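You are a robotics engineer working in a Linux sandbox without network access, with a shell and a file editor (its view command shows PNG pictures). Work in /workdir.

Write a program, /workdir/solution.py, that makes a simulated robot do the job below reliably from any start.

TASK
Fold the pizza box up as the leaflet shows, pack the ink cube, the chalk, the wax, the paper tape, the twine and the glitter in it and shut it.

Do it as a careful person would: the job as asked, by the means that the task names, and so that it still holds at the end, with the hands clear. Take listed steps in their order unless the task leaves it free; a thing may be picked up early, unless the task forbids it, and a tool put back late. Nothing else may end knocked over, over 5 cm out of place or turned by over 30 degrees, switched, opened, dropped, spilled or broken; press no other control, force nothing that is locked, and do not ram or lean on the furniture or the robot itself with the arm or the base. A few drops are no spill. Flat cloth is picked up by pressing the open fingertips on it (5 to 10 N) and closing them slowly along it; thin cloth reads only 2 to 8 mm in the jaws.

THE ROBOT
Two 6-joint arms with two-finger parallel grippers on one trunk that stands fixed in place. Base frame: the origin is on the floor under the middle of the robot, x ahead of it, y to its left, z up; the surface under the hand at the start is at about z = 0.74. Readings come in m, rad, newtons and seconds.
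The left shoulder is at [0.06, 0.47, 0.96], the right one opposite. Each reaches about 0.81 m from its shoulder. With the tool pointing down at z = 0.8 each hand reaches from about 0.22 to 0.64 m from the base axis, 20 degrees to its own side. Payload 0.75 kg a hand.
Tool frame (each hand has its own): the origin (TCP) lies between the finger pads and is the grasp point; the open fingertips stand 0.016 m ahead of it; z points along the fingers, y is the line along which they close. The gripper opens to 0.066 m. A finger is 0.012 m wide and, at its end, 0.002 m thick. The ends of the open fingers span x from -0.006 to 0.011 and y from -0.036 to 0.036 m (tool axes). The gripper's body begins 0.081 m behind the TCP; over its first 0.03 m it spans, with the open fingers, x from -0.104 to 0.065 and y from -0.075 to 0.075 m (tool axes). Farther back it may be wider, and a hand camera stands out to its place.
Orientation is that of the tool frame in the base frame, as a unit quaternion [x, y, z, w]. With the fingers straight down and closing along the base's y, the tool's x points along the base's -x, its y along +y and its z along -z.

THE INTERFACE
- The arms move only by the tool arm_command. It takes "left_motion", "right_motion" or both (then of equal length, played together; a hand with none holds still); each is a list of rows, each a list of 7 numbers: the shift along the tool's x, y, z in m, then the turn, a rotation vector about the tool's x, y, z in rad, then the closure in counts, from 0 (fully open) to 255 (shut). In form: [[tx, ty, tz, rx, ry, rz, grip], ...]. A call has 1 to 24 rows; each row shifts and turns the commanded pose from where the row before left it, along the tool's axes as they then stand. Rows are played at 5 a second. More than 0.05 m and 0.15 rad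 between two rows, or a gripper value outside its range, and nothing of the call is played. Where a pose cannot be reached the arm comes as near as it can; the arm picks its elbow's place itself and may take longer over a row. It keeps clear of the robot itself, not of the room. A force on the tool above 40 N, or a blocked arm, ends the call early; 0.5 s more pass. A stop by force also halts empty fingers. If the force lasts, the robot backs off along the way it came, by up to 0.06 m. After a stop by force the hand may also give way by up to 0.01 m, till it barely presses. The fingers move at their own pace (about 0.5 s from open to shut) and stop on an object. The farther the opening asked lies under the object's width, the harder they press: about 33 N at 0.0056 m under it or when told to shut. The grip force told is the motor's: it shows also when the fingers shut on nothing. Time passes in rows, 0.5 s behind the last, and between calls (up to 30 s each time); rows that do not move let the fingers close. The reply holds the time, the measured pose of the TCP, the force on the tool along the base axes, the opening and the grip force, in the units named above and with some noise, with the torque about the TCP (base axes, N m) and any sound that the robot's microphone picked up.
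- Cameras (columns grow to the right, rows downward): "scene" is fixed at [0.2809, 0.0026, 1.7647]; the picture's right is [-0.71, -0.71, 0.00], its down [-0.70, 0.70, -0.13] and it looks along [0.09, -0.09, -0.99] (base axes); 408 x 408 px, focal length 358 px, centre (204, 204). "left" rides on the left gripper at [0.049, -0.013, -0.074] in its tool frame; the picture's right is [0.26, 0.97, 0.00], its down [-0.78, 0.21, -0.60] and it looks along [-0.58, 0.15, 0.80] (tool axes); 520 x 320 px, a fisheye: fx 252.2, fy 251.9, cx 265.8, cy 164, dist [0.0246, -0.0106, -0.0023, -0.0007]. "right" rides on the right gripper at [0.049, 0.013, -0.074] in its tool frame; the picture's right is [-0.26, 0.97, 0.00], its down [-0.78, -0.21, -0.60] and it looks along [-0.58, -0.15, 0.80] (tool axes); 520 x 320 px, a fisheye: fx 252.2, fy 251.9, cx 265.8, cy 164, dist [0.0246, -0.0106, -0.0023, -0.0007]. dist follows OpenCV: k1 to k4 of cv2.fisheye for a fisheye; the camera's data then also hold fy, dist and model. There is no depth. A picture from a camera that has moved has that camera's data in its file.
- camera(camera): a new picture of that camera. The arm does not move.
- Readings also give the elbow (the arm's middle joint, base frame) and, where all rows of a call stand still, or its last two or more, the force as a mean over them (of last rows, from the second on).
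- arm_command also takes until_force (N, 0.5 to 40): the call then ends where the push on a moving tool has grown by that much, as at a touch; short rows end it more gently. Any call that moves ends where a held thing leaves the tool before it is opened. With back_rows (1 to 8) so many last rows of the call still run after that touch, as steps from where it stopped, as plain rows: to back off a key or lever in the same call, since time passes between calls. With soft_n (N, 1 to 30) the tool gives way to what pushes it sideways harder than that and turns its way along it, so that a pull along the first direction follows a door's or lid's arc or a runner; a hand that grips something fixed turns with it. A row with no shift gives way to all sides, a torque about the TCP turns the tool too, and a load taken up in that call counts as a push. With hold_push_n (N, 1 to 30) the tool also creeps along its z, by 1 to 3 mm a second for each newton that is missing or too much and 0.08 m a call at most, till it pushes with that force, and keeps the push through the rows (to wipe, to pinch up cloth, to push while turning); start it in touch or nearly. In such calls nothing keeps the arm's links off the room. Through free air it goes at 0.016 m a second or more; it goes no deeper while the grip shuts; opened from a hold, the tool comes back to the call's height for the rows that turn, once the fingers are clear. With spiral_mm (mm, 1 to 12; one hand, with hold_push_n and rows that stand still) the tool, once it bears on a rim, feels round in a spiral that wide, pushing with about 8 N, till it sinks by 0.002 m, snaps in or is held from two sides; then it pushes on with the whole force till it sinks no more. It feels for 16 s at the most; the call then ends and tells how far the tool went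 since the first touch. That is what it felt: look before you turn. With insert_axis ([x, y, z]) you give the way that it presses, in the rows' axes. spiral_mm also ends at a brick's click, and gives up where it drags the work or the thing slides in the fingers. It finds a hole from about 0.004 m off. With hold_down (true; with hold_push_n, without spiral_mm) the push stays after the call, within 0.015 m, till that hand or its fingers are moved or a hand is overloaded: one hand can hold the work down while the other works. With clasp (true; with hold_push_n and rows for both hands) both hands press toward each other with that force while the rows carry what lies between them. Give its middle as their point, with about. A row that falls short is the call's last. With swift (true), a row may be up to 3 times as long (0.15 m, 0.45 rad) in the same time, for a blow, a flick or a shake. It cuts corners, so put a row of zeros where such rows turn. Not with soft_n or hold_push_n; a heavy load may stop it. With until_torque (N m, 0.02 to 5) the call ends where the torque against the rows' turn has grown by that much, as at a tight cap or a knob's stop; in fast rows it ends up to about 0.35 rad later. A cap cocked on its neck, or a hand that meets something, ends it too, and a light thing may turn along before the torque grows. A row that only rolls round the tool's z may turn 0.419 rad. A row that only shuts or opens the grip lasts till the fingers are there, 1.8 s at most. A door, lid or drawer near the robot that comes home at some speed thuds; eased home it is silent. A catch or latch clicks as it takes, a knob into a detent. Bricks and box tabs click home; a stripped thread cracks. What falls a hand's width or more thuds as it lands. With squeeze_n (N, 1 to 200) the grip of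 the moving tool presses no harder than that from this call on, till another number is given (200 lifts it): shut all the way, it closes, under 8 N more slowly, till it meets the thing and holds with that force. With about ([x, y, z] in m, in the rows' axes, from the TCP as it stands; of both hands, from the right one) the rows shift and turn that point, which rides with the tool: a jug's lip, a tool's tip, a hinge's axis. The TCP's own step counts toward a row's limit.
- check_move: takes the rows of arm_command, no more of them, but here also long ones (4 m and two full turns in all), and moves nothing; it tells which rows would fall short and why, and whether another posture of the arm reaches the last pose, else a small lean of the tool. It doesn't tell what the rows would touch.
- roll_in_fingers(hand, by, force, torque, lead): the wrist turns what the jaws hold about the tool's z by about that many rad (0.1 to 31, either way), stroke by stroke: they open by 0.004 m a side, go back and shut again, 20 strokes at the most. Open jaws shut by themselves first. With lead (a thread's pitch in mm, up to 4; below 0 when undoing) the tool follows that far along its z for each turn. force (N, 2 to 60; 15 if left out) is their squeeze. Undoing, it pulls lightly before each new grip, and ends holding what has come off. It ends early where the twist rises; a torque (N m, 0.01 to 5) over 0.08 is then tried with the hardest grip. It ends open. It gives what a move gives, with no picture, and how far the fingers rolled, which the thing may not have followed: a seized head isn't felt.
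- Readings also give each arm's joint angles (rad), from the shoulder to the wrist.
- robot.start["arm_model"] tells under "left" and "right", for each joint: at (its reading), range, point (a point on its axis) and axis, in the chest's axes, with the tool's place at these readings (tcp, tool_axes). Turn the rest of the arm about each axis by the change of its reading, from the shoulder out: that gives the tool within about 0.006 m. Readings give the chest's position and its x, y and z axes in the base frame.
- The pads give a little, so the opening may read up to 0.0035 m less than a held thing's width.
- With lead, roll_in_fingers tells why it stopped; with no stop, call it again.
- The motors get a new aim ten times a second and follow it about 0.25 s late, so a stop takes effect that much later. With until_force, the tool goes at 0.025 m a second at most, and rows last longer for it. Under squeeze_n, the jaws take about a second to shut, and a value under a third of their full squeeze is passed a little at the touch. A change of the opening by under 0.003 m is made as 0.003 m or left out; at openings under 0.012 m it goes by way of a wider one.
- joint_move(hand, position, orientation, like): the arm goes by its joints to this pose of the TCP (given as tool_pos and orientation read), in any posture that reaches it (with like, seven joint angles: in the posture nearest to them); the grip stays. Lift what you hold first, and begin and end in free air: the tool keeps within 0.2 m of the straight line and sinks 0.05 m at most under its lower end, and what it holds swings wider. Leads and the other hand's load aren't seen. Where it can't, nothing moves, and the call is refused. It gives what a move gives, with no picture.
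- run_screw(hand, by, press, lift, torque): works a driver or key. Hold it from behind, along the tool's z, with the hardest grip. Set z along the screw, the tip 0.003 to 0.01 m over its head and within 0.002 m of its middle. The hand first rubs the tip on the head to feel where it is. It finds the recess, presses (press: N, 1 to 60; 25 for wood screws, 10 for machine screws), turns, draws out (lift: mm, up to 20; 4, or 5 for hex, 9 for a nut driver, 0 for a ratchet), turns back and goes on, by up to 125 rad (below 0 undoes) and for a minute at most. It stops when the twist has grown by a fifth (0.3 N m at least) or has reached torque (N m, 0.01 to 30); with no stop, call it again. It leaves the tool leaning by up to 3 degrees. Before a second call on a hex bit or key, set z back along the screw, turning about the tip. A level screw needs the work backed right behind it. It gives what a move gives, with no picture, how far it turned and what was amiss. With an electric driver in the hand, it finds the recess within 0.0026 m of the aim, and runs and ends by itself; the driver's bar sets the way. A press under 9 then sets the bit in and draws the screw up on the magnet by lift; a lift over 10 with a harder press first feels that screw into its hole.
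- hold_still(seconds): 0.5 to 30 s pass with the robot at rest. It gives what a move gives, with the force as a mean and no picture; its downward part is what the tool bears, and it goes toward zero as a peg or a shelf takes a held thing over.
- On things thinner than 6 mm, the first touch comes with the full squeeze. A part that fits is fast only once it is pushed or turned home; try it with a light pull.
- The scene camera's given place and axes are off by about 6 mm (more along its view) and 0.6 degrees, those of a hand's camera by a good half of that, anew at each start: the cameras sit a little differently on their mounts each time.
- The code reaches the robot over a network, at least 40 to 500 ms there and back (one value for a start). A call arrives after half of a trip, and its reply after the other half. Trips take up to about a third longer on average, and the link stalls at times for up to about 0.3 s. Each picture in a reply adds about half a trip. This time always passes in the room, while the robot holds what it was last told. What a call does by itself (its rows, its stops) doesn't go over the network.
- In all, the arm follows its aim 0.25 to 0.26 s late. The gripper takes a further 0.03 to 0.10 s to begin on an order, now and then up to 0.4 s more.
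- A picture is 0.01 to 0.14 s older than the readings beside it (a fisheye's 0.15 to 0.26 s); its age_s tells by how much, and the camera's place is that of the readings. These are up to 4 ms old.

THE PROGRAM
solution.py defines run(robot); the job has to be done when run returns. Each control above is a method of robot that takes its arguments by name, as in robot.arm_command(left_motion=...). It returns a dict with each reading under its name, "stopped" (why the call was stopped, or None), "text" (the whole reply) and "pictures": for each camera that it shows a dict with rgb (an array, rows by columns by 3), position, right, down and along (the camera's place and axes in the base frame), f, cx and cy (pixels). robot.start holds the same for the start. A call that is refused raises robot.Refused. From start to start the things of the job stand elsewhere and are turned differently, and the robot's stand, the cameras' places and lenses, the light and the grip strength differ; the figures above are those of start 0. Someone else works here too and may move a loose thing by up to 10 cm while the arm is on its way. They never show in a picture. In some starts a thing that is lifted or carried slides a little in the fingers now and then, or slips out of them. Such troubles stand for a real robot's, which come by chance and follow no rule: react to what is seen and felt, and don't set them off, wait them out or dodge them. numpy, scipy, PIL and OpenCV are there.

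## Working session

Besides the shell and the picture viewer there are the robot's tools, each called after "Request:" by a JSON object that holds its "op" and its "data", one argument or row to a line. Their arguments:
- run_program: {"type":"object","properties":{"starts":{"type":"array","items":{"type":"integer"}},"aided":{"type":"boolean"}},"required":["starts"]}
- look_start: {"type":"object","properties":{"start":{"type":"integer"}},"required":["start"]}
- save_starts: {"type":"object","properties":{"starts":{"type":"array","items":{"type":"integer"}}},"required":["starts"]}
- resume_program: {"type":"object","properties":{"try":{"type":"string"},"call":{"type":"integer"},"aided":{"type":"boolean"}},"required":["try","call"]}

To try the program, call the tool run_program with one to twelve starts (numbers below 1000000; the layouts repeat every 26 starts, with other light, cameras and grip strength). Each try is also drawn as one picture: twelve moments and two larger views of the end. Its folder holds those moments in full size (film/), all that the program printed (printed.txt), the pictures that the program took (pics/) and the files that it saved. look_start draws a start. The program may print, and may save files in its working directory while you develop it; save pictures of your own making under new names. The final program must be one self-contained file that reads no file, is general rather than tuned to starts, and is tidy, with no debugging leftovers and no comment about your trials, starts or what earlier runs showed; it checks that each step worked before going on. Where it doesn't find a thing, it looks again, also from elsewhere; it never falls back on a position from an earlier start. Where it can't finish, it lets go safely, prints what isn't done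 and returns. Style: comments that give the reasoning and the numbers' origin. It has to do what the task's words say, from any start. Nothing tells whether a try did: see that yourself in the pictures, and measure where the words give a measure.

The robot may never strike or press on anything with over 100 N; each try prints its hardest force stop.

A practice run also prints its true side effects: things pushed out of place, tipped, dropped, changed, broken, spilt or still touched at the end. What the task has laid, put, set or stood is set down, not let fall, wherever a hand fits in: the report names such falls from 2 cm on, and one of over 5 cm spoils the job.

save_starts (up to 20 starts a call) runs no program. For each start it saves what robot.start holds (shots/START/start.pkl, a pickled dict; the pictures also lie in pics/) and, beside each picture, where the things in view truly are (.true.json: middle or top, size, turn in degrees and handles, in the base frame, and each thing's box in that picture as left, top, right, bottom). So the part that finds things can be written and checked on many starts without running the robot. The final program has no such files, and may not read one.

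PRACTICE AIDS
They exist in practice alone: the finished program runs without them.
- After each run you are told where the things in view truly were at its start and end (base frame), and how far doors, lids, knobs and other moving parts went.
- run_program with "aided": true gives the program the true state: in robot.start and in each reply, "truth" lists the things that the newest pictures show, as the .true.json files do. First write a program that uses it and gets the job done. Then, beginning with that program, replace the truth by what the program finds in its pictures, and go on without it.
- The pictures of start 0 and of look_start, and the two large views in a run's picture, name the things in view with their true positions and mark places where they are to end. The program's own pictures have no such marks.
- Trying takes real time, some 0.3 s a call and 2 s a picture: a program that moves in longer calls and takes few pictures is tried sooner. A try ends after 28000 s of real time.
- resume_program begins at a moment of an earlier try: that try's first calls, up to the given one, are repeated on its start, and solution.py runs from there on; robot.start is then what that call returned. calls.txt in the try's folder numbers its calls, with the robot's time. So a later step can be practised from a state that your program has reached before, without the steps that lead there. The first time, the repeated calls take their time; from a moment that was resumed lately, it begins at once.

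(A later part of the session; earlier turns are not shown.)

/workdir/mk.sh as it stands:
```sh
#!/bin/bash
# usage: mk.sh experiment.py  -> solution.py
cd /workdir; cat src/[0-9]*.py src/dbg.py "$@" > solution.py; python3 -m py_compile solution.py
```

```bash
cd /workdir && ./mk.sh && wc -l src/*.py solution.py && ls runs | tail -8 && cat src/10_geom.py src/20_arm.py
```

```text
    82 src/10_geom.py
   157 src/20_arm.py
   128 src/25_hull.py
   185 src/30_box.py
   140 src/40_vision.py
   149 src/42_top.py
   149 src/45_estimate.py
   104 src/50_hands.py
   320 src/60_strokes.py
   357 src/70_job.py
   237 src/80_fold.py
   161 src/85_pack.py
    90 src/90_run.py
   202 src/dbg.py
  2461 solution.py
  4922 total
073_start3
073_start5
074_start0
074_start5
074_start7
075_start0
075_start5
076_start0
from collections import namedtuple
from contextlib import suppress
from functools import lru_cache, partial
from itertools import product

import cv2
import numpy as np
from scipy.spatial.transform import Rotation

MM = 0.001
UP = np.array([0.0, 0.0, 1.0])
TABLE_Z = 0.74                       # from the robot's description


class Failed(Exception):
    """A step could not be done."""


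class NoRoom(Failed):
    """No way was found that keeps the hands clear."""


class Slipped(Failed):
    """What the fingers held has left them."""


# ---------------------------------------------------------------- geometry

def turn(v):
    """Rotation matrix of a rotation vector."""
    angle = np.sqrt(v[0] * v[0] + v[1] * v[1] + v[2] * v[2])
    return turns(np.asarray(v) / angle, angle) if angle > 1e-12 else np.eye(3)


def turns(axis, angles):
    """Rotation matrices about one unit axis."""
    k = np.array([[0, -axis[2], axis[1]], [axis[2], 0, -axis[0]], [-axis[1], axis[0], 0]])
    angles = np.asarray(angles)[..., None, None]
    return np.eye(3) + np.sin(angles) * k + (1 - np.cos(angles)) * (k @ k)


def turn_of(R):
    return Rotation.from_matrix(R).as_rotvec()


def about(axis, degrees):
    return turns(axis, np.radians(degrees))


def unit(v):
    return np.asarray(v, float) / np.linalg.norm(v)


def wrap(angle, period=360.0):
    return (angle + period / 2) % period - period / 2


def bearing(v):
    """Compass direction of a vector: degrees from the base's x toward its y."""
    return np.degrees(np.arctan2(v[1], v[0]))


def toward(degrees):
    return np.array([np.cos(np.radians(degrees)), np.sin(np.radians(degrees)), 0.0])


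def attitude(heading, lean, back):
    """Tool axes for fingers that lean `lean` degrees from straight down, tips toward the compass direction
    `heading`. Stood upright again, the tool's back (-x, the side away from the camera) would face `back`."""
    return about(toward(heading - 90), lean) @ about(UP, back) @ np.diag([-1.0, 1.0, -1.0])


def line_of(a, b, step):
    """Points from a to b, at most a step apart."""
    return np.linspace(a, b, int(np.linalg.norm(np.subtract(b, a)) / step) + 2)


def block(low, high, step):
    """Points on the faces of an axis-aligned block."""
    ticks = [np.linspace(a, b, int(np.ceil((b - a) / step)) + 1) for a, b in zip(low, high)]
    points = np.stack(np.meshgrid(*ticks), -1).reshape(-1, 3)
    return points[((points == low) | (points == high)).any(1)]


# ---------------------------------------------------------------- arms

TIP = np.array([3.5, 0.0, 16.0]) * MM    # middle of the fingertips' edge in the tool frame
OPEN = 0.066
JOINTS = [0, 1, 3, 4, 5, 6]              # the third of the seven readings is a joint that does not exist
# The servo stops short of its aim by its friction and hangs below it by the arm's weight. Both were fitted to steps
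# in free air: rad, and rad for each N m of weight, with three masses (kg) at the elbow, the wrist and the gripper.
MASSES = np.array([0.6, 0.8, 1.0])
FRICTION = np.array([2.4, 2.5, 4.0, 3.4, 4.0, 3.3]) * 1e-3
FRICTION_BY_WEIGHT = np.array([0.0, 1.2, 0.8, 0.0, 0.0, 0.0]) * 1e-3
SAG_BY_WEIGHT = np.array([0.0, 2.1, 1.65, 0.0, 0.0, 0.0]) * 1e-3
STIFFNESS = np.array([74.0, 265.0, 285.0, 51.0, 130.0, 15.0])   # N m/rad, from pushes on the table

# Where the middle of the fingertips is to be, the tool's axes, the opening, and the force (N) to push with there.
Aim = namedtuple("Aim", "p R width push", defaults=[None])


class Chain:
    """Kinematics of one arm, from the model that the robot gives: a turret, two links and a ball wrist."""

    def __init__(self, model, chest, chest_axes):
        frame = np.array(chest_axes).T
        self.low, self.high = np.array(model["range"])[JOINTS].T
        self.points = np.array(model["point"])[JOINTS] @ frame.T + chest
        self.axes = np.array([frame @ unit(a) for a in np.array(model["axis"])[JOINTS]])
        self.tcp = frame @ model["tcp"] + chest
        self.tool = frame @ Rotation.from_matrix(np.array(model["tool_axes"]).T).as_matrix()
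        self.tcp, self.tool, self.points, self.axes = self.links(-np.array(model["at"])[JOINTS], np.zeros(3))
        self.shoulder, elbow, wrist = self.points[[1, 2, 4]]
        self.wrist_in_tool = self.tool.T @ (wrist - self.tcp) - TIP
        self.down = -np.sign(self.axes[0, 2]) * self.axes[0]
        self.ahead = np.cross(self.down, self.axes[1])
        # The two links as complex numbers in the arm's plane: real part outward, imaginary part downward.
        plane = self.ahead + 1j * self.down
        self.upper, self.fore = (elbow - self.shoulder) @ plane, (wrist - elbow) @ plane
        self.span = abs(self.upper) + abs(self.fore) - 0.008       # the robot will not stretch the arm fully

    def links(self, q, point=TIP):
        """For joint angles (..., 6): a point of the tool, the tool's axes, and each joint's point and axis."""
        R, t, points, axes = np.broadcast_to(np.eye(3), q.shape[:-1] + (3, 3)), 0.0, [], []
        for i in range(6):
            points.append(R @ self.points[i] + t)
            axes.append(R @ self.axes[i])
            R = R @ turns(self.axes[i], q[..., i])
            t = points[i] - R @ self.points[i]
        tool = R @ self.tool
        return R @ self.tcp + t + tool @ point, tool, np.stack(points, -2), np.stack(axes, -2)

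    def jacobian(self, q, point=TIP):
        p, _, points, axes = self.links(q, point)
        return np.cross(axes, p - points).T

    def give(self, q, push):
        """How far the soft joints yield when the fingertips push with a force."""
        return np.zeros(6) if push is None else self.jacobian(q).T @ push / STIFFNESS

    def weight(self, q):
        """The torque of the arm's own weight on each joint."""
        p, R, points, axes = self.links(q)
        masses = np.array([points[2], points[4], p - 0.14 * R[:, 2]])
        carried = np.arange(6) < np.array([[2], [4], [6]])
        return -9.8 * MASSES @ (np.cross(axes, masses[:, None] - points)[..., 2] * carried)

    def solve(self, p, R):
        """Joint angles, elbow up and wrist bent down, for poses of the fingertips; and the room (m; 1 rad counts as
        0.1 m) that is left to the arm's reach, its joint limits and the straight wrist."""
        wrist = p + R @ self.wrist_in_tool - self.shoulder
        ahead, aside = wrist @ self.ahead, wrist @ np.cross(self.axes[0], self.ahead)
        target = np.hypot(ahead, aside) + 1j * (wrist @ self.down)
        a, b = abs(self.upper), abs(self.fore)
        bend = np.arccos(np.clip((abs(target) ** 2 - a * a - b * b) / (2 * a * b), -1, 1))
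        q1, q3 = np.arctan2(aside, ahead), bend - np.angle(self.fore / self.upper)
        q2 = np.angle(target / (self.upper + self.fore * np.exp(1j * q3)))
        arm = turns(self.axes[0], q1) @ turns(self.axes[1], q2 + q3)
        basis = np.array([np.cross(self.axes[4], self.axes[3]), self.axes[4], self.axes[3]])
        M = basis @ np.swapaxes(arm, -1, -2) @ R @ self.tool.T @ basis.T
        q = np.stack([q1, q2, q3, np.arctan2(M[..., 1, 2], M[..., 0, 2]), np.arccos(np.clip(M[..., 2, 2], -1, 1)),
                      np.arctan2(M[..., 2, 1], -M[..., 2, 0]) * np.sign(self.axes[5] @ self.axes[3])], -1)
        limits = np.minimum(np.minimum(q - self.low, self.high - q).min(-1) - 0.12, q[..., 4] - 0.2)
        return q, np.minimum(self.span - abs(target), 0.1 * limits)


class Arm:
    """One arm. Poses are those of the fingertips, as they truly lie."""

    def __init__(self, name, start):
        self.name = name
        self.side, self.mark = (1, "+") if name == "left" else (-1, "-")
        self.chain = Chain(start["arm_model"][name], start["chest position"], start["chest axes"])
        self.offset = np.zeros(6)              # true joint angles minus their readings
        self.width = OPEN
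        self.read(start)
        self.restart(self.q)

    def restart(self, q):
        self.wanted = q.copy()                 # the readings that the last aim asks for
        self.way = np.zeros(6)                 # which way each joint last moved
        self.command = self.drive(None)        # joint angles of the pose that the robot was last told
        self.in_step = False                   # whether those are known exactly

    def drive(self, push):
        """The command that holds the wanted angles against weight and friction and pushes with a force."""
        weight = self.chain.weight(self.wanted)
        command = self.wanted - SAG_BY_WEIGHT * weight + self.way * (FRICTION + FRICTION_BY_WEIGHT * np.abs(weight))
        return command + self.chain.give(self.wanted, push)

    def read(self, reply):
        q = np.array(reply[self.name + "_joint angles"])[JOINTS]
        # The joint readings are rounded to 1 mrad; the position reading is finer.
        at, J = self.chain.links(q, np.zeros(3))[0], self.chain.jacobian(q, np.zeros(3))
        self.q = q + J.T @ np.linalg.solve(J @ J.T + 0.02 * np.eye(3), reply[self.name + "_tool_pos"] - at)
        self.opening = reply[self.name + "_opening"]
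        self.force = np.array(reply[self.name + "_wrist_force"])

    @property
    def now(self):
        return Aim(*self.chain.links(self.q + self.offset)[:2], self.opening)

    @property
    def goal(self):
        return Aim(*self.chain.links(self.wanted + self.offset)[:2], self.width)

    def solve(self, aims):
        """Joint angles for a list of aims and the least room that they leave."""
        q, room = self.chain.solve(np.array([a.p for a in aims]), np.array([a.R for a in aims]))
        flips = len(q) > 1 and np.abs(np.diff(q, axis=0)).max() > 3.0       # a joint would pass its stop
        return q, -1.0 if flips else room.min()

    def commands(self, aims):
        """Joint commands and openings that make the soft joints follow the aims and push as they ask. The fingers
        obey about one row sooner than the arm, so they are told one row later."""
        if aims[0].p is None:                  # stay, and only change the push
            return [(self.drive(aim.push), self.width) for aim in aims]
        postures, room = self.solve(aims)
        if room < -0.007:
            raise Failed(f"the {self.name} hand cannot reach {np.round(aims[-1].p, 3)}")
        there, out = self.wanted, []
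        for q, aim in zip(postures, aims):
            self.wanted = q - self.offset
            moves = np.abs(self.wanted - there) > 0.001
            self.way = np.where(moves, np.sign(self.wanted - there), self.way)
            there = np.where(moves, self.wanted, there)
            out.append((self.drive(aim.push), self.width))
            self.width = aim.width
        return out if out[-1][1] == self.width else out + [(out[-1][0], self.width)]

    def step(self, command):
        """The shift and turn, in the tool's axes, from the last command to this one."""
        p, R, _, _ = self.chain.links(np.array([self.command, command]), np.zeros(3))
        return R[0].T @ (p[1] - p[0]), turn_of(R[0].T @ R[1])

    def row(self, command, width):
        shift, rotation = self.step(command)
        self.command = command
        return [*map(float, shift), *map(float, rotation), int(round(255 * np.clip(1 - width / OPEN, 0, 1)))]
```

```bash
cd /workdir && cat src/25_hull.py src/30_box.py
```

```text
# ---------------------------------------------------------------- room

# The gripper's outline (mm; h is the height behind the fingertips), felt out with check_move at the base plate.
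FINGER_H = np.array([0.0, 16, 36, 56, 66, 90]) * MM
FINGER_THICK = np.array([2.0, 8.5, 16.5, 24, 25.5, 28.5]) * MM
FINGER_FRONT = np.array([5.2, 8.5, 11.5, 17.5, 24.5, 28.5]) * MM
FINGER_BACK = np.array([5.2, 10.5, 18, 25.5, 29, 30]) * MM
# Rail, motor and wrist, hand camera, and the block on the tool's back: lowest and highest corner (x, y, h).
BODY = np.array([[(-32, -75, 92), (32, 75, 130)], [(-36, -36, 100), (36, 36, 250)],
                 [(25, -28, 88), (62, 28, 135)], [(-119, -26, 110), (-30, 26, 175)]]) * MM
BODY_POINTS = np.vstack([block(low, high, 0.035) for low, high in BODY])
FOREARM = 0.04
# The base plate overhangs the table; the robot refuses to come nearer to it than this.
PLATE_X, PLATE_Z = 0.176, 0.837
PLATE_EDGE = np.array([(PLATE_X, y, PLATE_Z) for y in np.arange(-0.5, 0.5, 0.008)])
FLIP = np.array([1, 1, -1])


@lru_cache(maxsize=200)
def finger_points(width, height=FINGER_H[-1], count=10):
    """Points on the fingers' edges up to this height behind their tips (tool axes, from the middle of the tips)."""
    h = np.linspace(0, height, count)
    xs = (np.interp(h, FINGER_H, FINGER_FRONT), -np.interp(h, FINGER_H, FINGER_BACK))
    ys = (width / 2 + 0 * h, width / 2 + np.interp(h, FINGER_H, FINGER_THICK))
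    return np.vstack([np.c_[x, side * y, -h] for x, y, side in product(xs, ys, (1, -1))])


def hand_points(aim):
    return aim.p + np.vstack([finger_points(aim.width), BODY_POINTS * FLIP]) @ aim.R.T


def arm_points(arm, aims):
    """Points on the hand and the forearm at these aims."""
    joints = arm.chain.links(arm.solve(aims)[0])[2]
    ring = np.vstack([np.eye(3), -np.eye(3)]) * FOREARM
    forearm = [j[4] + (j[2] - j[4]) * s + ring for j in joints for s in np.linspace(0, 0.6, 6)]
    return np.vstack([hand_points(aim) for aim in aims] + forearm)


def hand_gap(aim, points):
    """About how far the nearest of the points stays from the hand; below 0 inside it."""
    local = (points - aim.p) @ aim.R * FLIP
    x, y, h = local.T
    local = local[(np.abs(x + 0.03) < 0.125) & (np.abs(y) < 0.11) & (np.abs(h - 0.125) < 0.16)].T
    if not local.size:
        return 0.035
    x, y, h = local[0], np.abs(local[1]) - aim.width / 2, local[2]
    finger = np.max([x - np.interp(h, FINGER_H, FINGER_FRONT), -x - np.interp(h, FINGER_H, FINGER_BACK),
                     -y, y - np.interp(h, FINGER_H, FINGER_THICK), -h, h - FINGER_H[-1]], 0)
    body = np.maximum(BODY[:, 0, :, None] - local, local - BODY[:, 1, :, None]).max(1)
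    return min(finger.min(), body.min(), 0.035)


NO_ROOM = 3.0


def tight(share):
    """The cost of having only this share of the room that is wanted."""
    return np.maximum(0.0, 1 - share) ** 2 + 2 * (share < 0)


def crowding(arm, aims, obstacles, limit=np.inf):
    """How tight it gets for an arm along the aims: 0 with all the room it wants, NO_ROOM or more where it would touch
    or not reach. The reckoning ends early once the limit is passed."""
    postures, room = arm.solve(aims)
    if room < 0:
        return np.inf
    own = np.array([hand_points(aim) for aim in aims])
    cost = tight(room / 0.015) + tight((own[:, -len(BODY_POINTS):, 2].min() - TABLE_Z) / 0.02)
    for obstacle in obstacles:
        if cost < limit:
            cost += obstacle.cost(aims, own)
    if cost < limit:
        joints = arm.chain.links(postures)[2]
        cost += sum(obstacle.forearm_cost(joints[:, 4], joints[:, 2]) for obstacle in obstacles)
    if cost < limit and (own[..., ::2] - [PLATE_X, PLATE_Z]).max(-1).min() < 0.07:
        # The robot keeps its commands clear of itself: off the true pose by the joints' offsets and by any push.
        told = postures - arm.offset + [arm.chain.give(q, aim.push) for q, aim in zip(postures, aims)]
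        told = [Aim(p, R, aim.width) for p, R, aim in zip(*arm.chain.links(told)[:2], aims)]
        cost += tight(min(min(hand_gap(aim, PLATE_EDGE), np.max(hand_points(aim)[:, ::2] - [PLATE_X, PLATE_Z], 1).min())
                          for aim in told) / 0.008)
    return cost


class Obstacle:
    """Points that a hand and its forearm are to stay clear of: by `wanted` if they can, and by `least` at any rate."""

    def __init__(self, points, wanted, least=0.0):
        self.points, self.wanted, self.least = points, wanted, least
        self.low, self.high = points.min(0, initial=np.inf) - wanted, points.max(0, initial=-np.inf) + wanted
        self.tall = points[points[:, 2] > TABLE_Z + 0.06][::3]

    def price(self, gap):
        return tight((gap - self.least) / (self.wanted - self.least))

    def cost(self, aims, own):
        """For a hand at these aims, where it has the points `own`."""
        near = ((own.max(1) > self.low) & (own.min(1) < self.high)).all(1)
        return self.price(min((hand_gap(aim, self.points) for aim, look in zip(aims, near) if look), default=np.inf))

    def forearm_cost(self, wrists, elbows):
        to, bone = self.tall[:, None] - wrists, elbows - wrists
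        along = np.clip((to * bone).sum(-1) / (bone * bone).sum(-1), 0, 1)
        return self.price(np.linalg.norm(to - along[..., None] * bone, axis=-1).min(initial=np.inf) - FOREARM)


def arm_obstacle(arm, aims):
    return Obstacle(arm_points(arm, aims), 0.028, 0.005)


def roomiest(arm, options, obstacles, limit=NO_ROOM):
    """The total cost and the aims of the best of some pairs (price, aims); no aims if none stays under the limit."""
    return (cheapest(options, lambda aims, left: crowding(arm, aims, obstacles, left), 1, limit) + [(np.inf, None)])[0]


def cheapest(options, cost, count=1, limit=NO_ROOM):
    """The best few (total, option) of pairs (price, option), where cost(option, limit) >= 0 adds to the price."""
    best = []
    for price, option in sorted(options, key=lambda pair: pair[0]):
        if price >= limit:
            break
        total = price + cost(option, limit - price)
        if total < limit:
            best = sorted(best + [(total, option)], key=lambda pair: pair[0])[:count]
            limit = best[-1][0] if len(best) == count else limit
    return best


# ---------------------------------------------------------------- the box

# The blank in its own frame (mm): origin in the middle of the floor panel, x toward the lid, y to the left.
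# Measured from pictures of the flat blank. "+" is the left part of a pair, "-" the right one.
CARD = 3 * MM
HALF_X, HALF_Y, WALL = 69.0, 86.5, 39.0


def _both(half):
    return half + _mirror(half)


def _mirror(outline):
    return [(x, -y) for x, y in outline[::-1]]


def _panels():
    """Name: (parent, a point of the crease, its axis, outline)."""
    panels = {"floor": (None, None, None, _both([(-69, 86.5), (69, 86.5)])),
              "front": ("floor", (-69, 0), (0, 1), _both([(-108, 86), (-69, 86)])),
              "top": ("front", (-108, 0), (0, 1), _both([(-115, 84), (-108, 84)])),
              "inner": ("top", (-115, 0), (0, 1),
                        _both([(-152, 31), (-155, 33), (-155, 63), (-152, 65), (-152, 81), (-115, 84)])),
              "back": ("floor", (69, 0), (0, -1), _both([(69, 86), (108, 86)])),
              "lid": ("back", (108, 0), (0, -1), _both([(108, 82.5), (237, 82.5)])),
              "flap": ("lid", (237, 0), (0, -1), _both([(237, 76), (268, 66)]))}
    for sign, mark, shape in ((1, "+", list), (-1, "-", _mirror)):
        panels["side" + mark] = ("floor", (0, sign * 86.5), (sign, 0),
                                 shape([(-65.5, 86.5), (65.5, 86.5), (65.5, 125.5), (-65.5, 125.5)]))
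        panels["front ear" + mark] = ("side" + mark, (-65.5, 0), (0, 1),
                                      shape([(-65.5, 90), (-65.5, 124), (-94, 124), (-116, 114), (-116, 90)]))
        panels["back ear" + mark] = ("side" + mark, (65.5, 0), (0, -1),
                                     shape([(65.5, 90), (112.5, 90), (112.5, 114), (93, 124), (65.5, 124)]))
        panels["wing" + mark] = ("lid", (0, sign * 82.5), (sign, 0),
                                 shape([(115, 82.5), (230, 82.5), (218, 113.5), (150, 113.5), (131, 102), (120, 92)]))
    return panels


PANELS = _panels()
NAMES = list(PANELS)
CREASES = NAMES[1:]


def panel_frames(angles):
    """Where each panel lies in the box frame (z = 0 in the middle of the floor's card) at these crease angles."""
    frames = {"floor": (np.eye(3), np.zeros(3))}
    for name in CREASES:
        parent, point, axis, _ = PANELS[name]
        r = turn(np.radians(angles[name]) * np.array([*axis, 0.0]))
        c = np.array([*point, 0.0]) * MM
        R, t = frames[parent]
        frames[name] = (R @ r, t + R @ (c - r @ c))
    return frames


def _along_outline(name, step, phase):
    """Points on a panel's outline and the outline's direction there."""
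    corners = np.array([(*c, 0.0) for c in PANELS[name][3]])
    points, ways = [], []
    for a, b in zip(corners, np.roll(corners, -1, 0)):
        count = max(1, int(np.linalg.norm(b - a) / step))
        for s in (np.arange(count) + phase) / count:
            points.append((a + (b - a) * s) * MM)
            ways.append(unit(b - a))
    return np.array(points), np.array(ways)


def _over_face(name):
    """Points all over a panel."""
    corners = np.float32(PANELS[name][3])
    grid = product(*(np.arange(a, b, 10) for a, b in zip(corners.min(0), corners.max(0))))
    inside = [(x * MM, y * MM, 0) for x, y in grid if depth_in(name, (x, y)) > 4]
    return np.vstack([_along_outline(name, 5, 0.0)[0], np.reshape(inside, (-1, 3))])


def depth_in(name, point):
    """How far (mm) a point of the flat blank lies inside a panel."""
    return cv2.pointPolygonTest(np.float32(PANELS[name][3]), (float(point[0]), float(point[1])), True)


def _planes(name):
    """Eight planes (outward normal, offset, pink) that bound a panel's card. Faces and creases are pink, cuts are not."""
    corners = cv2.convexHull(np.float32(PANELS[name][3]))[:, 0]
    planes = [(0, 0, 1, CARD / 2, True), (0, 0, -1, CARD / 2, True)]
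    for a, b in zip(corners, np.roll(corners, -1, 0)):
        out = unit([b[1] - a[1], a[0] - b[0]])
        planes.append((*out, 0, out @ a * MM, any(depth_in(other, (a + b) / 2 + out) > 0 for other in NAMES)))
    return planes + planes[:1] * (8 - len(planes))


def carried_by(name):
    """A panel and all that hang on it."""
    return [name] + [part for child in CREASES if PANELS[child][0] == name for part in carried_by(child)]


FACES = {name: _over_face(name) for name in NAMES}
RINGS = {name: _along_outline(name, 10, 0.0)[0] for name in NAMES}
PLANES = np.array([_planes(name) for name in NAMES], float)
# Points on the rims of both faces of every panel, the rim's direction there, and the panel's number.
RIM_POINTS, RIM_WAYS, RIM_PANEL = map(np.array, zip(*[
    (point + [0, 0, z], way, i) for i, name in enumerate(NAMES)
    for point, way in zip(*_along_outline(name, 4, 0.5)) for z in (CARD / 2, -CARD / 2)]))


class Box:
    """The box as it is believed to lie: pose of its floor and crease angles in degrees."""

    def __init__(self, origin, axes, angles):
        self.origin, self.axes, self.angles = origin, axes, angles
        frames = panel_frames(angles)
        self.turns = np.array([axes @ frames[name][0] for name in NAMES])
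        self.shifts = np.array([axes @ frames[name][1] + origin for name in NAMES])

    def place(self, points, panels):
        """Points of the flat blank, each on its panel, in the base frame."""
        return np.einsum("nij,nj->ni", self.turns[panels], points) + self.shifts[panels]

    def on(self, name, points):
        i = NAMES.index(name)
        return np.asarray(points) @ self.turns[i].T + self.shifts[i]

    def bent(self, changes):
        return Box(self.origin, self.axes, {**self.angles, **changes})

    def slid(self, move):
        """The box shifted by move[:2] and turned about its origin by move[2] degrees."""
        return Box(self.origin + [*move[:2], 0], about(UP, move[2]) @ self.axes, self.angles)

    def carry(self, aims, to):
        """Aims that were made for this pose of the box, for another."""
        R = to.axes @ self.axes.T
        return [aim._replace(p=to.origin + R @ (aim.p - self.origin), R=R @ aim.R) for aim in aims]

    def shows_pink(self, eye, rays):
        """Whether the first thing that each ray from the eye meets of the box is pink."""
        normals = np.einsum("pij,pkj->pki", self.turns, PLANES[..., :3])
        inside = PLANES[..., 3] - np.einsum("pki,pi->pk", normals, eye - self.shifts)
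        rates = np.float32(normals.transpose(1, 0, 2)) @ np.float32(rays.T) + np.float32(1e-12)
        lengths = np.float32(inside.T[..., None]) / rates
        entries = np.where(rates < 0, lengths, 0)
        near = entries.max(0)
        near[near >= np.where(rates > 0, lengths, np.inf).min(0)] = np.inf
        panel, ray = near.argmin(0), np.arange(len(rays))
        return np.isfinite(near[panel, ray]) & (PLANES[panel, entries[:, panel, ray].argmax(0), 4] > 0)

    def standing(self, names=NAMES):
        """Points on these panels that stand off the table."""
        points = np.vstack([self.on(name, FACES[name]) for name in names])
        return points[points[:, 2] > TABLE_Z + 2 * CARD]

    def at(self, x, y, z):
        """A point given in mm in the box frame, z counted from the table."""
        return self.origin + self.axes @ np.array([x * MM, y * MM, z * MM - CARD / 2])

    def local(self, p):
        return ((np.asarray(p) - self.origin) @ self.axes + [0, 0, CARD / 2]) / MM

    @property
    def yaw(self):
        return np.degrees(np.arctan2(self.axes[1, 0], self.axes[0, 0]))


class Crease:
    """A crease's own axes: along it, out over its flap as that lay flat, and up from the panel it hangs on."""

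    def __init__(self, box, name):
        parent, point, axis, _ = PANELS[name]
        frame = box.turns[NAMES.index(parent)]
        self.origin = box.on(parent, np.array([*point, 0]) * MM)
        self.axis, self.along, self.up = frame @ [*axis, 0], frame @ np.abs([*axis, 0]), frame[:, 2]
        self.out = np.cross(self.up, self.axis)

    def way(self, degrees):
        return np.cos(np.radians(degrees)) * self.out + np.sin(np.radians(degrees)) * self.up

    def face(self, station, radius, degrees):
        """A point on the flap's outer face (mm along the crease and away from it) at this angle."""
        return self.origin + (station * self.along + radius * self.way(degrees)) * MM + self.way(degrees - 90) * CARD / 2

    def angle(self, point):
        """The flap's angle when its outer face passes through the point."""
        u, v = (point - self.origin) @ self.out, (point - self.origin) @ self.up
        return wrap(np.degrees(np.arctan2(v, u) + np.arcsin(min(1, CARD / 2 / np.hypot(u, v)))) - 90) + 90
```

```bash
cd /workdir && cat src/40_vision.py src/42_top.py
```

```text
# ---------------------------------------------------------------- pictures

class View:
    """A camera's lens, place and axes (columns: right, down, along)."""

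    def __init__(self, picture, position=None, axes=None):
        self.picture = picture
        self.position = np.array(picture["position"]) if position is None else position
        self.axes = np.array([picture[k] for k in ("right", "down", "along")]).T if axes is None else axes

    def project(self, points):
        c, d = self.picture, (points - self.position) @ self.axes
        x, y, z = d[..., 0], d[..., 1], d[..., 2]
        if c.get("model") != "fisheye":
            return np.stack([c["cx"] + c["f"] * x / z, c["cy"] + c["f"] * y / z], -1)
        r = np.hypot(x, y) + 1e-12
        t = np.arctan2(r, z)
        t2, k = np.minimum(t * t, 2.5), c["dist"]
        scale = t * (1 + t2 * (k[0] + t2 * (k[1] + t2 * (k[2] + t2 * k[3])))) / r
        return np.stack([c["cx"] + c["f"] * scale * x, c["cy"] + c["fy"] * scale * y], -1)

    def moved(self, x):
        """The view shifted by x[:3] and turned about itself by x[3:] (base axes)."""
        return View(self.picture, self.position + x[:3], turn(x[3:]) @ self.axes)


def sample(image, uv):
    """The image between its pixels; 0 outside it."""
    uv = uv.astype(np.float32)
    if uv.ndim == 2:
        return sample(image, uv[:, None])[:, 0]
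    return cv2.remap(image, uv[..., 0], uv[..., 1], cv2.INTER_LINEAR)


def disc(radius):
    return cv2.getStructuringElement(cv2.MORPH_ELLIPSE, (2 * radius + 1, 2 * radius + 1))


class Colours:
    """What the finders need of a picture. The table, which is most of what is light in it, sets what counts as grey."""

    def __init__(self, picture):
        rgb = cv2.GaussianBlur(picture["rgb"].astype(np.float32), (0, 0), 0.7) + 4
        self.light = rgb.mean(-1)
        white = np.percentile(self.light, 90)
        cast = rgb / rgb[..., 1:2]
        plain = (self.light > 0.5 * white) & (cast[..., 0] * cast[..., 2] < 1.25)
        self.rgb = rgb / (np.median(cast[plain], 0) if plain.any() else 1)
        red, green, blue = self.rgb.transpose(2, 0, 1)
        # Pink card has more red and blue than green; table and wood do not. The ratio holds in light and shade, the
        # difference keeps a blurred edge in its place.
        self.pink = np.log(red * blue / green ** 2)
        self.chroma = red + blue - 2 * green
        self.warm = np.log(red / blue)
        # The robot is dark and has no colour; the flutes in a cut edge are so too, but narrower.
        robot = np.uint8((self.light < 0.4 * white) & (np.ptp(self.rgb, axis=-1) < 22))
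        robot = cv2.morphologyEx(robot, cv2.MORPH_OPEN, disc(3))
        self.free = np.float32(1 - cv2.dilate(robot, disc(3), borderValue=1))


Edges = namedtuple("Edges", "points panels uv normal")


def expected_edges(view, box, colours, names=NAMES):
    """Rim points of these panels at which pink gives way to something else for two pixels or more, and which the robot
    does not hide: point of the blank, panel, pixel, and the normal that leads away from the pink."""
    pick = np.flatnonzero(np.isin(RIM_PANEL, [NAMES.index(name) for name in names]))
    places = box.place(RIM_POINTS[pick], RIM_PANEL[pick])
    seen = sample(colours.free, view.project(places)) > 0.9
    pick, places = pick[seen], places[seen]
    ways = box.place(RIM_POINTS[pick] + RIM_WAYS[pick] * MM, RIM_PANEL[pick]) - places
    rays = places - view.position
    across = np.cross(rays, ways)
    across *= np.linalg.norm(rays, axis=1)[:, None] / np.linalg.norm(across, axis=1)[:, None] / view.picture["f"]
    across[box.shows_pink(view.position, rays + 0.3 * across)] *= -1
    for pixels in (-0.3, 0.3, -2, 2):
        keep = box.shows_pink(view.position, rays + pixels * across) == (pixels < 0)
        pick, rays, ways, across = pick[keep], rays[keep], ways[keep], across[keep]
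    uv, ahead, aside = (view.project(view.position + rays + step) for step in (0, ways, across))
    normal = (ahead - uv)[:, ::-1] * [1, -1]
    normal *= (np.sign((normal * (aside - uv)).sum(1)) / np.linalg.norm(normal, axis=1))[:, None]
    return Edges(RIM_POINTS[pick], RIM_PANEL[pick], uv, normal)


def best_peak(score, slope, steps):
    """Per row, the step of the best-scored peak of the slope, refined by a parabola; and whether there is one."""
    score = score.copy()
    score[:, 1:-1] *= (slope[:, 1:-1] >= slope[:, :-2]) & (slope[:, 1:-1] >= slope[:, 2:])
    score[:, [0, -1]] = 0
    rows, j = np.arange(len(score)), np.clip(score.argmax(1), 1, len(steps) - 2)
    a, b, c = slope[rows, j - 1], slope[rows, j], slope[rows, j + 1]
    return steps[j] + 0.5 * np.clip(0.5 * (a - c) / (a - 2 * b + c - 1e-6), -1, 1), score[rows, j] > 0


def card_edges(colours, edges, reach):
    """How far along each normal, within so many pixels, pink gives way to something that is not the robot."""
    if not len(edges.uv):
        return np.zeros(0), np.zeros(0, bool)
    steps = np.arange(-reach - 2.5, reach + 2.51, 0.5)
    line = edges.uv[:, None] + steps[None, :, None] * edges.normal[:, None]
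    chroma, pink, free = (sample(m, line) for m in (colours.chroma, colours.pink, colours.free))
    slope = chroma[:, 3:-7] - chroma[:, 7:-3]
    beyond = np.minimum(pink[:, 8:-2], pink[:, 10:])
    good = (pink[:, :-10] > 0.22) & (beyond < 0.55 * pink[:, :-10]) & (slope > 6) & (free[:, 5:-5] > 0.9)
    return best_peak(good * slope / (1 + (steps[5:-5] / reach) ** 2), slope, steps[5:-5])


def _finger_rim():
    """Points and directions on the outline of the open fingers' last 2 cm as their camera sees it (tool frame)."""
    a, b = np.array([8.7, 33, 16]), np.array([-1.7, 33, 16])
    points, ways = [], []
    for p, q, count in ((a + [2.35, 13.9, -20], a, 8), (a, b, 6), (b, b + [-6.95, 1.83, -20], 8)):
        for s in np.linspace(0.18, 0.82, count):
            points += [(p + (q - p) * s) * MM * [1, side, 1] for side in (1, -1)]
            ways += [unit(q - p) * [side, 1, side] for side in (1, -1)]
    return np.array(points), np.array(ways)


FINGER_POINTS, FINGER_WAYS = _finger_rim()


def finger_edges(colours, view, reach):
    """Where the dark fingers end in a view that is given in the tool frame: pixel, normal, found."""
    uv = view.project(FINGER_POINTS)
    way = view.project(FINGER_POINTS + FINGER_WAYS * MM) - uv
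    normal = np.c_[-way[:, 1], way[:, 0]] / np.linalg.norm(way, axis=1)[:, None]
    steps = np.arange(-reach - 2, reach + 2.01, 0.5)
    light = sample(colours.light, uv[:, None] + steps[None, :, None] * normal[:, None])
    slope = light[:, 6:-2] - light[:, 2:-6]
    shift, found = best_peak(slope * (slope > 15) * (light[:, :-8] < 80), slope, steps[4:-4])
    return uv + shift[:, None] * normal, normal, found


def mount(side):
    """Place and axes of a hand's camera in the tool frame, as the robot's description gives them."""
    along = unit([-0.5765, side * 0.1523, 0.8028])
    down = unit(np.cross(along, [side * 0.2554, 0.9668, 0.0]))
    return np.array([48.5, -side * 12.8, -74.0]) * MM, np.array([np.cross(down, along), down, along]).T


# ---------------------------------------------------------------- the table from above

BOARD = np.array([0.24, 0.085, 0.008])   # the two boards that the things lie on, as measured in pictures


class Chart:
    """A picture redrawn as the map of a level plane: columns along x, rows along y, one every `step` metres."""

    def __init__(self, view, z=TABLE_Z, low=(0.12, -0.62), high=(0.92, 0.62), step=0.003):
        self.view, self.z, self.low, self.step = view, z, np.array(low), step
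        x, y = (np.arange(a, b, step) for a, b in zip(low, high))
        self.points = np.stack(np.broadcast_arrays(x, y[:, None], z), -1)
        self.uv = view.project(self.points)

    def of(self, image):
        return sample(image, self.uv)

    def cells(self, points):
        """Where points at any height show on the map."""
        eye = self.view.position
        on_plane = eye + (points - eye) * (eye[2] - self.z) / (eye[2] - points[..., 2:])
        return (on_plane[..., :2] - self.low) / self.step

    def mask(self, outlines):
        mask = np.zeros(self.uv.shape[:2], np.uint8)
        for outline in outlines:
            cv2.fillPoly(mask, [np.int32(np.round(self.cells(outline) * 8))], 1, shift=3)
        return mask

    def match(self, evidence, outlines, pivot, turns_tried):
        """The move (x, y, degrees about the pivot) that best lays a shape on evidence between 1 (for it) and -1
        (against it), with nothing for it in a margin around; the score of that move, and that of none."""
        best, still = (-np.inf, None), 0.0
        for degrees in turns_tried:
            mask = self.mask([(outline - pivot) @ about(UP, degrees).T + pivot for outline in outlines])
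            wider = cv2.dilate(mask, disc(4))
            x, y, width, height = cv2.boundingRect(wider)
            kernel = np.float32(2.0 * mask - wider)[y:y + height, x:x + width] / wider.sum()
            scores = cv2.filter2D(evidence, -1, kernel, borderType=cv2.BORDER_CONSTANT)
            here = np.array([x + width // 2, y + height // 2])
            _, score, _, there = cv2.minMaxLoc(scores)
            best = max(best, (score, [*(there - here) * self.step, degrees]), key=lambda pair: pair[0])
            still = scores[here[1], here[0]] if degrees == 0 else still
        return np.array(best[1]), best[0], still


def box_outlines(box):
    return [box.on(name, RINGS[name]) for name in NAMES]


def find_box(view, colours, box, turns_tried):
    """The move that lays the box best on what is pink in the scene picture, its score, and that of no move."""
    chart = Chart(view)
    return chart.match(chart.of(np.clip((colours.pink - 0.17) / 0.1, -1, 1) * colours.free),
                       box_outlines(box), box.origin, turns_tried)


def rectangle(length, width):
    return np.array([(-1, -1, 0), (1, -1, 0), (1, 1, 0), (-1, 1, 0)]) * [length / 2, width / 2, 0]


def find_boards(view, colours):
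    """The corners of the two boards' tops. Wood is warmer than the table, and not pink."""
    chart, middle = Chart(view, TABLE_Z + BOARD[2]), np.array([0.45, 0, TABLE_Z + BOARD[2]])
    wood = np.where(colours.pink > 0.17, -1, np.clip((colours.warm - 0.13) / 0.06, -1, 1)) * colours.free
    evidence, boards = chart.of(np.float32(wood)), []
    evidence[chart.points[..., 0] > 0.72] = -1
    for _ in range(2):
        move, score, _ = chart.match(evidence, [middle + rectangle(*BOARD[:2])], middle, np.arange(-90, 90, 2))
        if score > 0.45:
            boards.append(middle + [*move[:2], 0] + rectangle(*BOARD[:2]) @ about(UP, move[2]).T)
            evidence[chart.mask(boards) > 0] = -1
    return boards


def find_leaflet(view, colours, known):
    """The ends of the leaflet's foot. It is as white as the table, but full of thin dark lines, most of them level."""
    chart = Chart(view)
    lines = cv2.morphologyEx(colours.light, cv2.MORPH_BLACKHAT, disc(2)) / colours.light
    unknown = (cv2.dilate(chart.mask(known), disc(3)) == 0) & (chart.points[..., 0] > 0.5)
    ink = unknown & (chart.of(lines * colours.free) > 0.06)
    parts = cv2.connectedComponents(cv2.dilate(np.uint8(ink), disc(6)))[1]
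    sheet = unknown & (parts == np.bincount(parts[ink], minlength=1).argmax())
    strokes, drawings = chart.points[sheet & ink], chart.points[sheet & (chart.of(colours.pink * colours.free) > 0.25)]
    if len(strokes) < 500 or len(drawings) < 100:
        return None
    skew = max(range(-30, 31), key=lambda a: (np.bincount(np.int32(strokes @ toward(a) / 0.004)) ** 2).sum())
    back, along = toward(skew), toward(skew + 90)
    foot = np.percentile(drawings @ back, 0.3) - 0.022       # the lowest drawing shows this far beyond the foot
    return [foot * back + end * along + TABLE_Z * UP for end in np.percentile(strokes @ along, [0, 100])]


# Length, width (0 for a round thing) and height in mm; the colour of the top as log(red / green) and
# log(blue / green), and how far in from the rim it reaches (mm). All as measured in pictures.
Thing = namedtuple("Thing", "name length width height tint band")
THINGS = [Thing("ink cube", 32, 32, 19, (-0.19, 0.44), 3), Thing("chalk", 36, 24, 18, (0.0, -0.62), 3),
          Thing("wax", 36, 24, 18, (1.0, 0.08), 3), Thing("paper tape", 35, 0, 18, (-0.57, -0.31), 3),
          Thing("twine", 34, 0, 19, (0.08, -0.14), 10), Thing("glitter", 34, 0, 19, (0.18, -0.71), 3)]
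WOOD, PINK = np.array([0.09, -0.15]), np.array([0.3, 0.08])
Sighting = namedtuple("Sighting", "score foot yaw")      # foot: the middle of the thing's underside


def top_rim(thing):
    """Points around a thing's top and the outward normals there, from its middle and with its length along x."""
    if not thing.width:
        normals = np.array([toward(a) for a in range(0, 360, 15)])
        return normals * thing.length / 2 * MM, normals
    normals = np.repeat([toward(a) for a in range(0, 360, 90)], 6, 0)
    points = normals + np.cross(UP, normals) * np.tile(np.linspace(-0.8, 0.8, 6), 4)[:, None]
    return points * [thing.length / 2 * MM, thing.width / 2 * MM, 0], normals


def find_thing(view, colours, thing, near, radius):
    """The best sighting of a thing that stands as high as `near` and within `radius` of it. It scores by the share of
    the rim that has the thing's colour inside and an edge on it; only the edge tells the twine from its board."""
    tint, own = np.log(colours.rgb[..., ::2] / colours.rgb[..., 1:2]), np.array(thing.tint)
    pixel = np.linalg.norm(near - view.position) / view.picture["f"]
    # Shade deepens a colour; blur thins it with the label's white or the board's wood, the more so from afar.
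    weakest = np.interp(pixel, [1 * MM, 2.5 * MM], [0.6, 0.35])
    shades = [own * s + WOOD * (1 - s) * w for s in np.geomspace(weakest, 1.5, 10) for w in ((0, 0.7) if s < 1 else (0,))]
    off = np.min([np.abs(tint - shade).max(-1) / (0.03 + 0.1 * np.linalg.norm(shade)) for shade in shades], 0)
    alike = np.float32(np.clip(2 - off, 0, 1) * (np.abs(tint - PINK).max(-1) > 0.08))
    logs, top = np.float32(np.log(colours.rgb)), thing.height * MM * UP

    def scores(feet, yaw, gap):
        points, normals = (part @ about(UP, yaw).T for part in top_rim(thing))
        rims = feet[:, None] + points
        inside = np.minimum(*(sample(alike, view.project(rims + top - normals * mm * MM)) for mm in (2.5, thing.band)))
        upper, lower = (np.abs(sample(logs, view.project(rim + gap * normals))
                               - sample(logs, view.project(rim - gap * normals))).max(-1) for rim in (rims + top, rims))
        edge = np.maximum(upper, lower * (((view.position - rims) * normals).sum(-1) > 0))
        return (inside * edge / (edge + 0.05)).mean(1)

    def best(feet, yaws, gap):
        table = np.array([scores(feet, yaw, max(gap, pixel)) for yaw in yaws])
        i, j = np.unravel_index(table.argmax(), table.shape)
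        return Sighting(table[i, j], feet[j], yaws[i])

    chart = Chart(view, near[2] + top[2], near[:2] - radius, near[:2] + radius)
    yaws = np.arange(0, 180, 15) if thing.width else [0]
    patch = cv2.blur(chart.of(alike), (11, 11)) - 0.7 * cv2.blur(chart.of(alike), (21, 21))
    likely = np.argsort(-patch, axis=None)[:6000 // len(yaws)]
    found = best(chart.points.reshape(-1, 3)[likely] - top, yaws, 2 * MM)
    for step in (1.5, 0.5):
        around = np.array([(x, y, 0) for x, y in product(range(-2, 3), repeat=2)]) * step * MM
        found = best(found.foot + around, found.yaw + 3 * step * np.arange(-2, 3) if thing.width else [0], 1.2 * MM)
    return found
```

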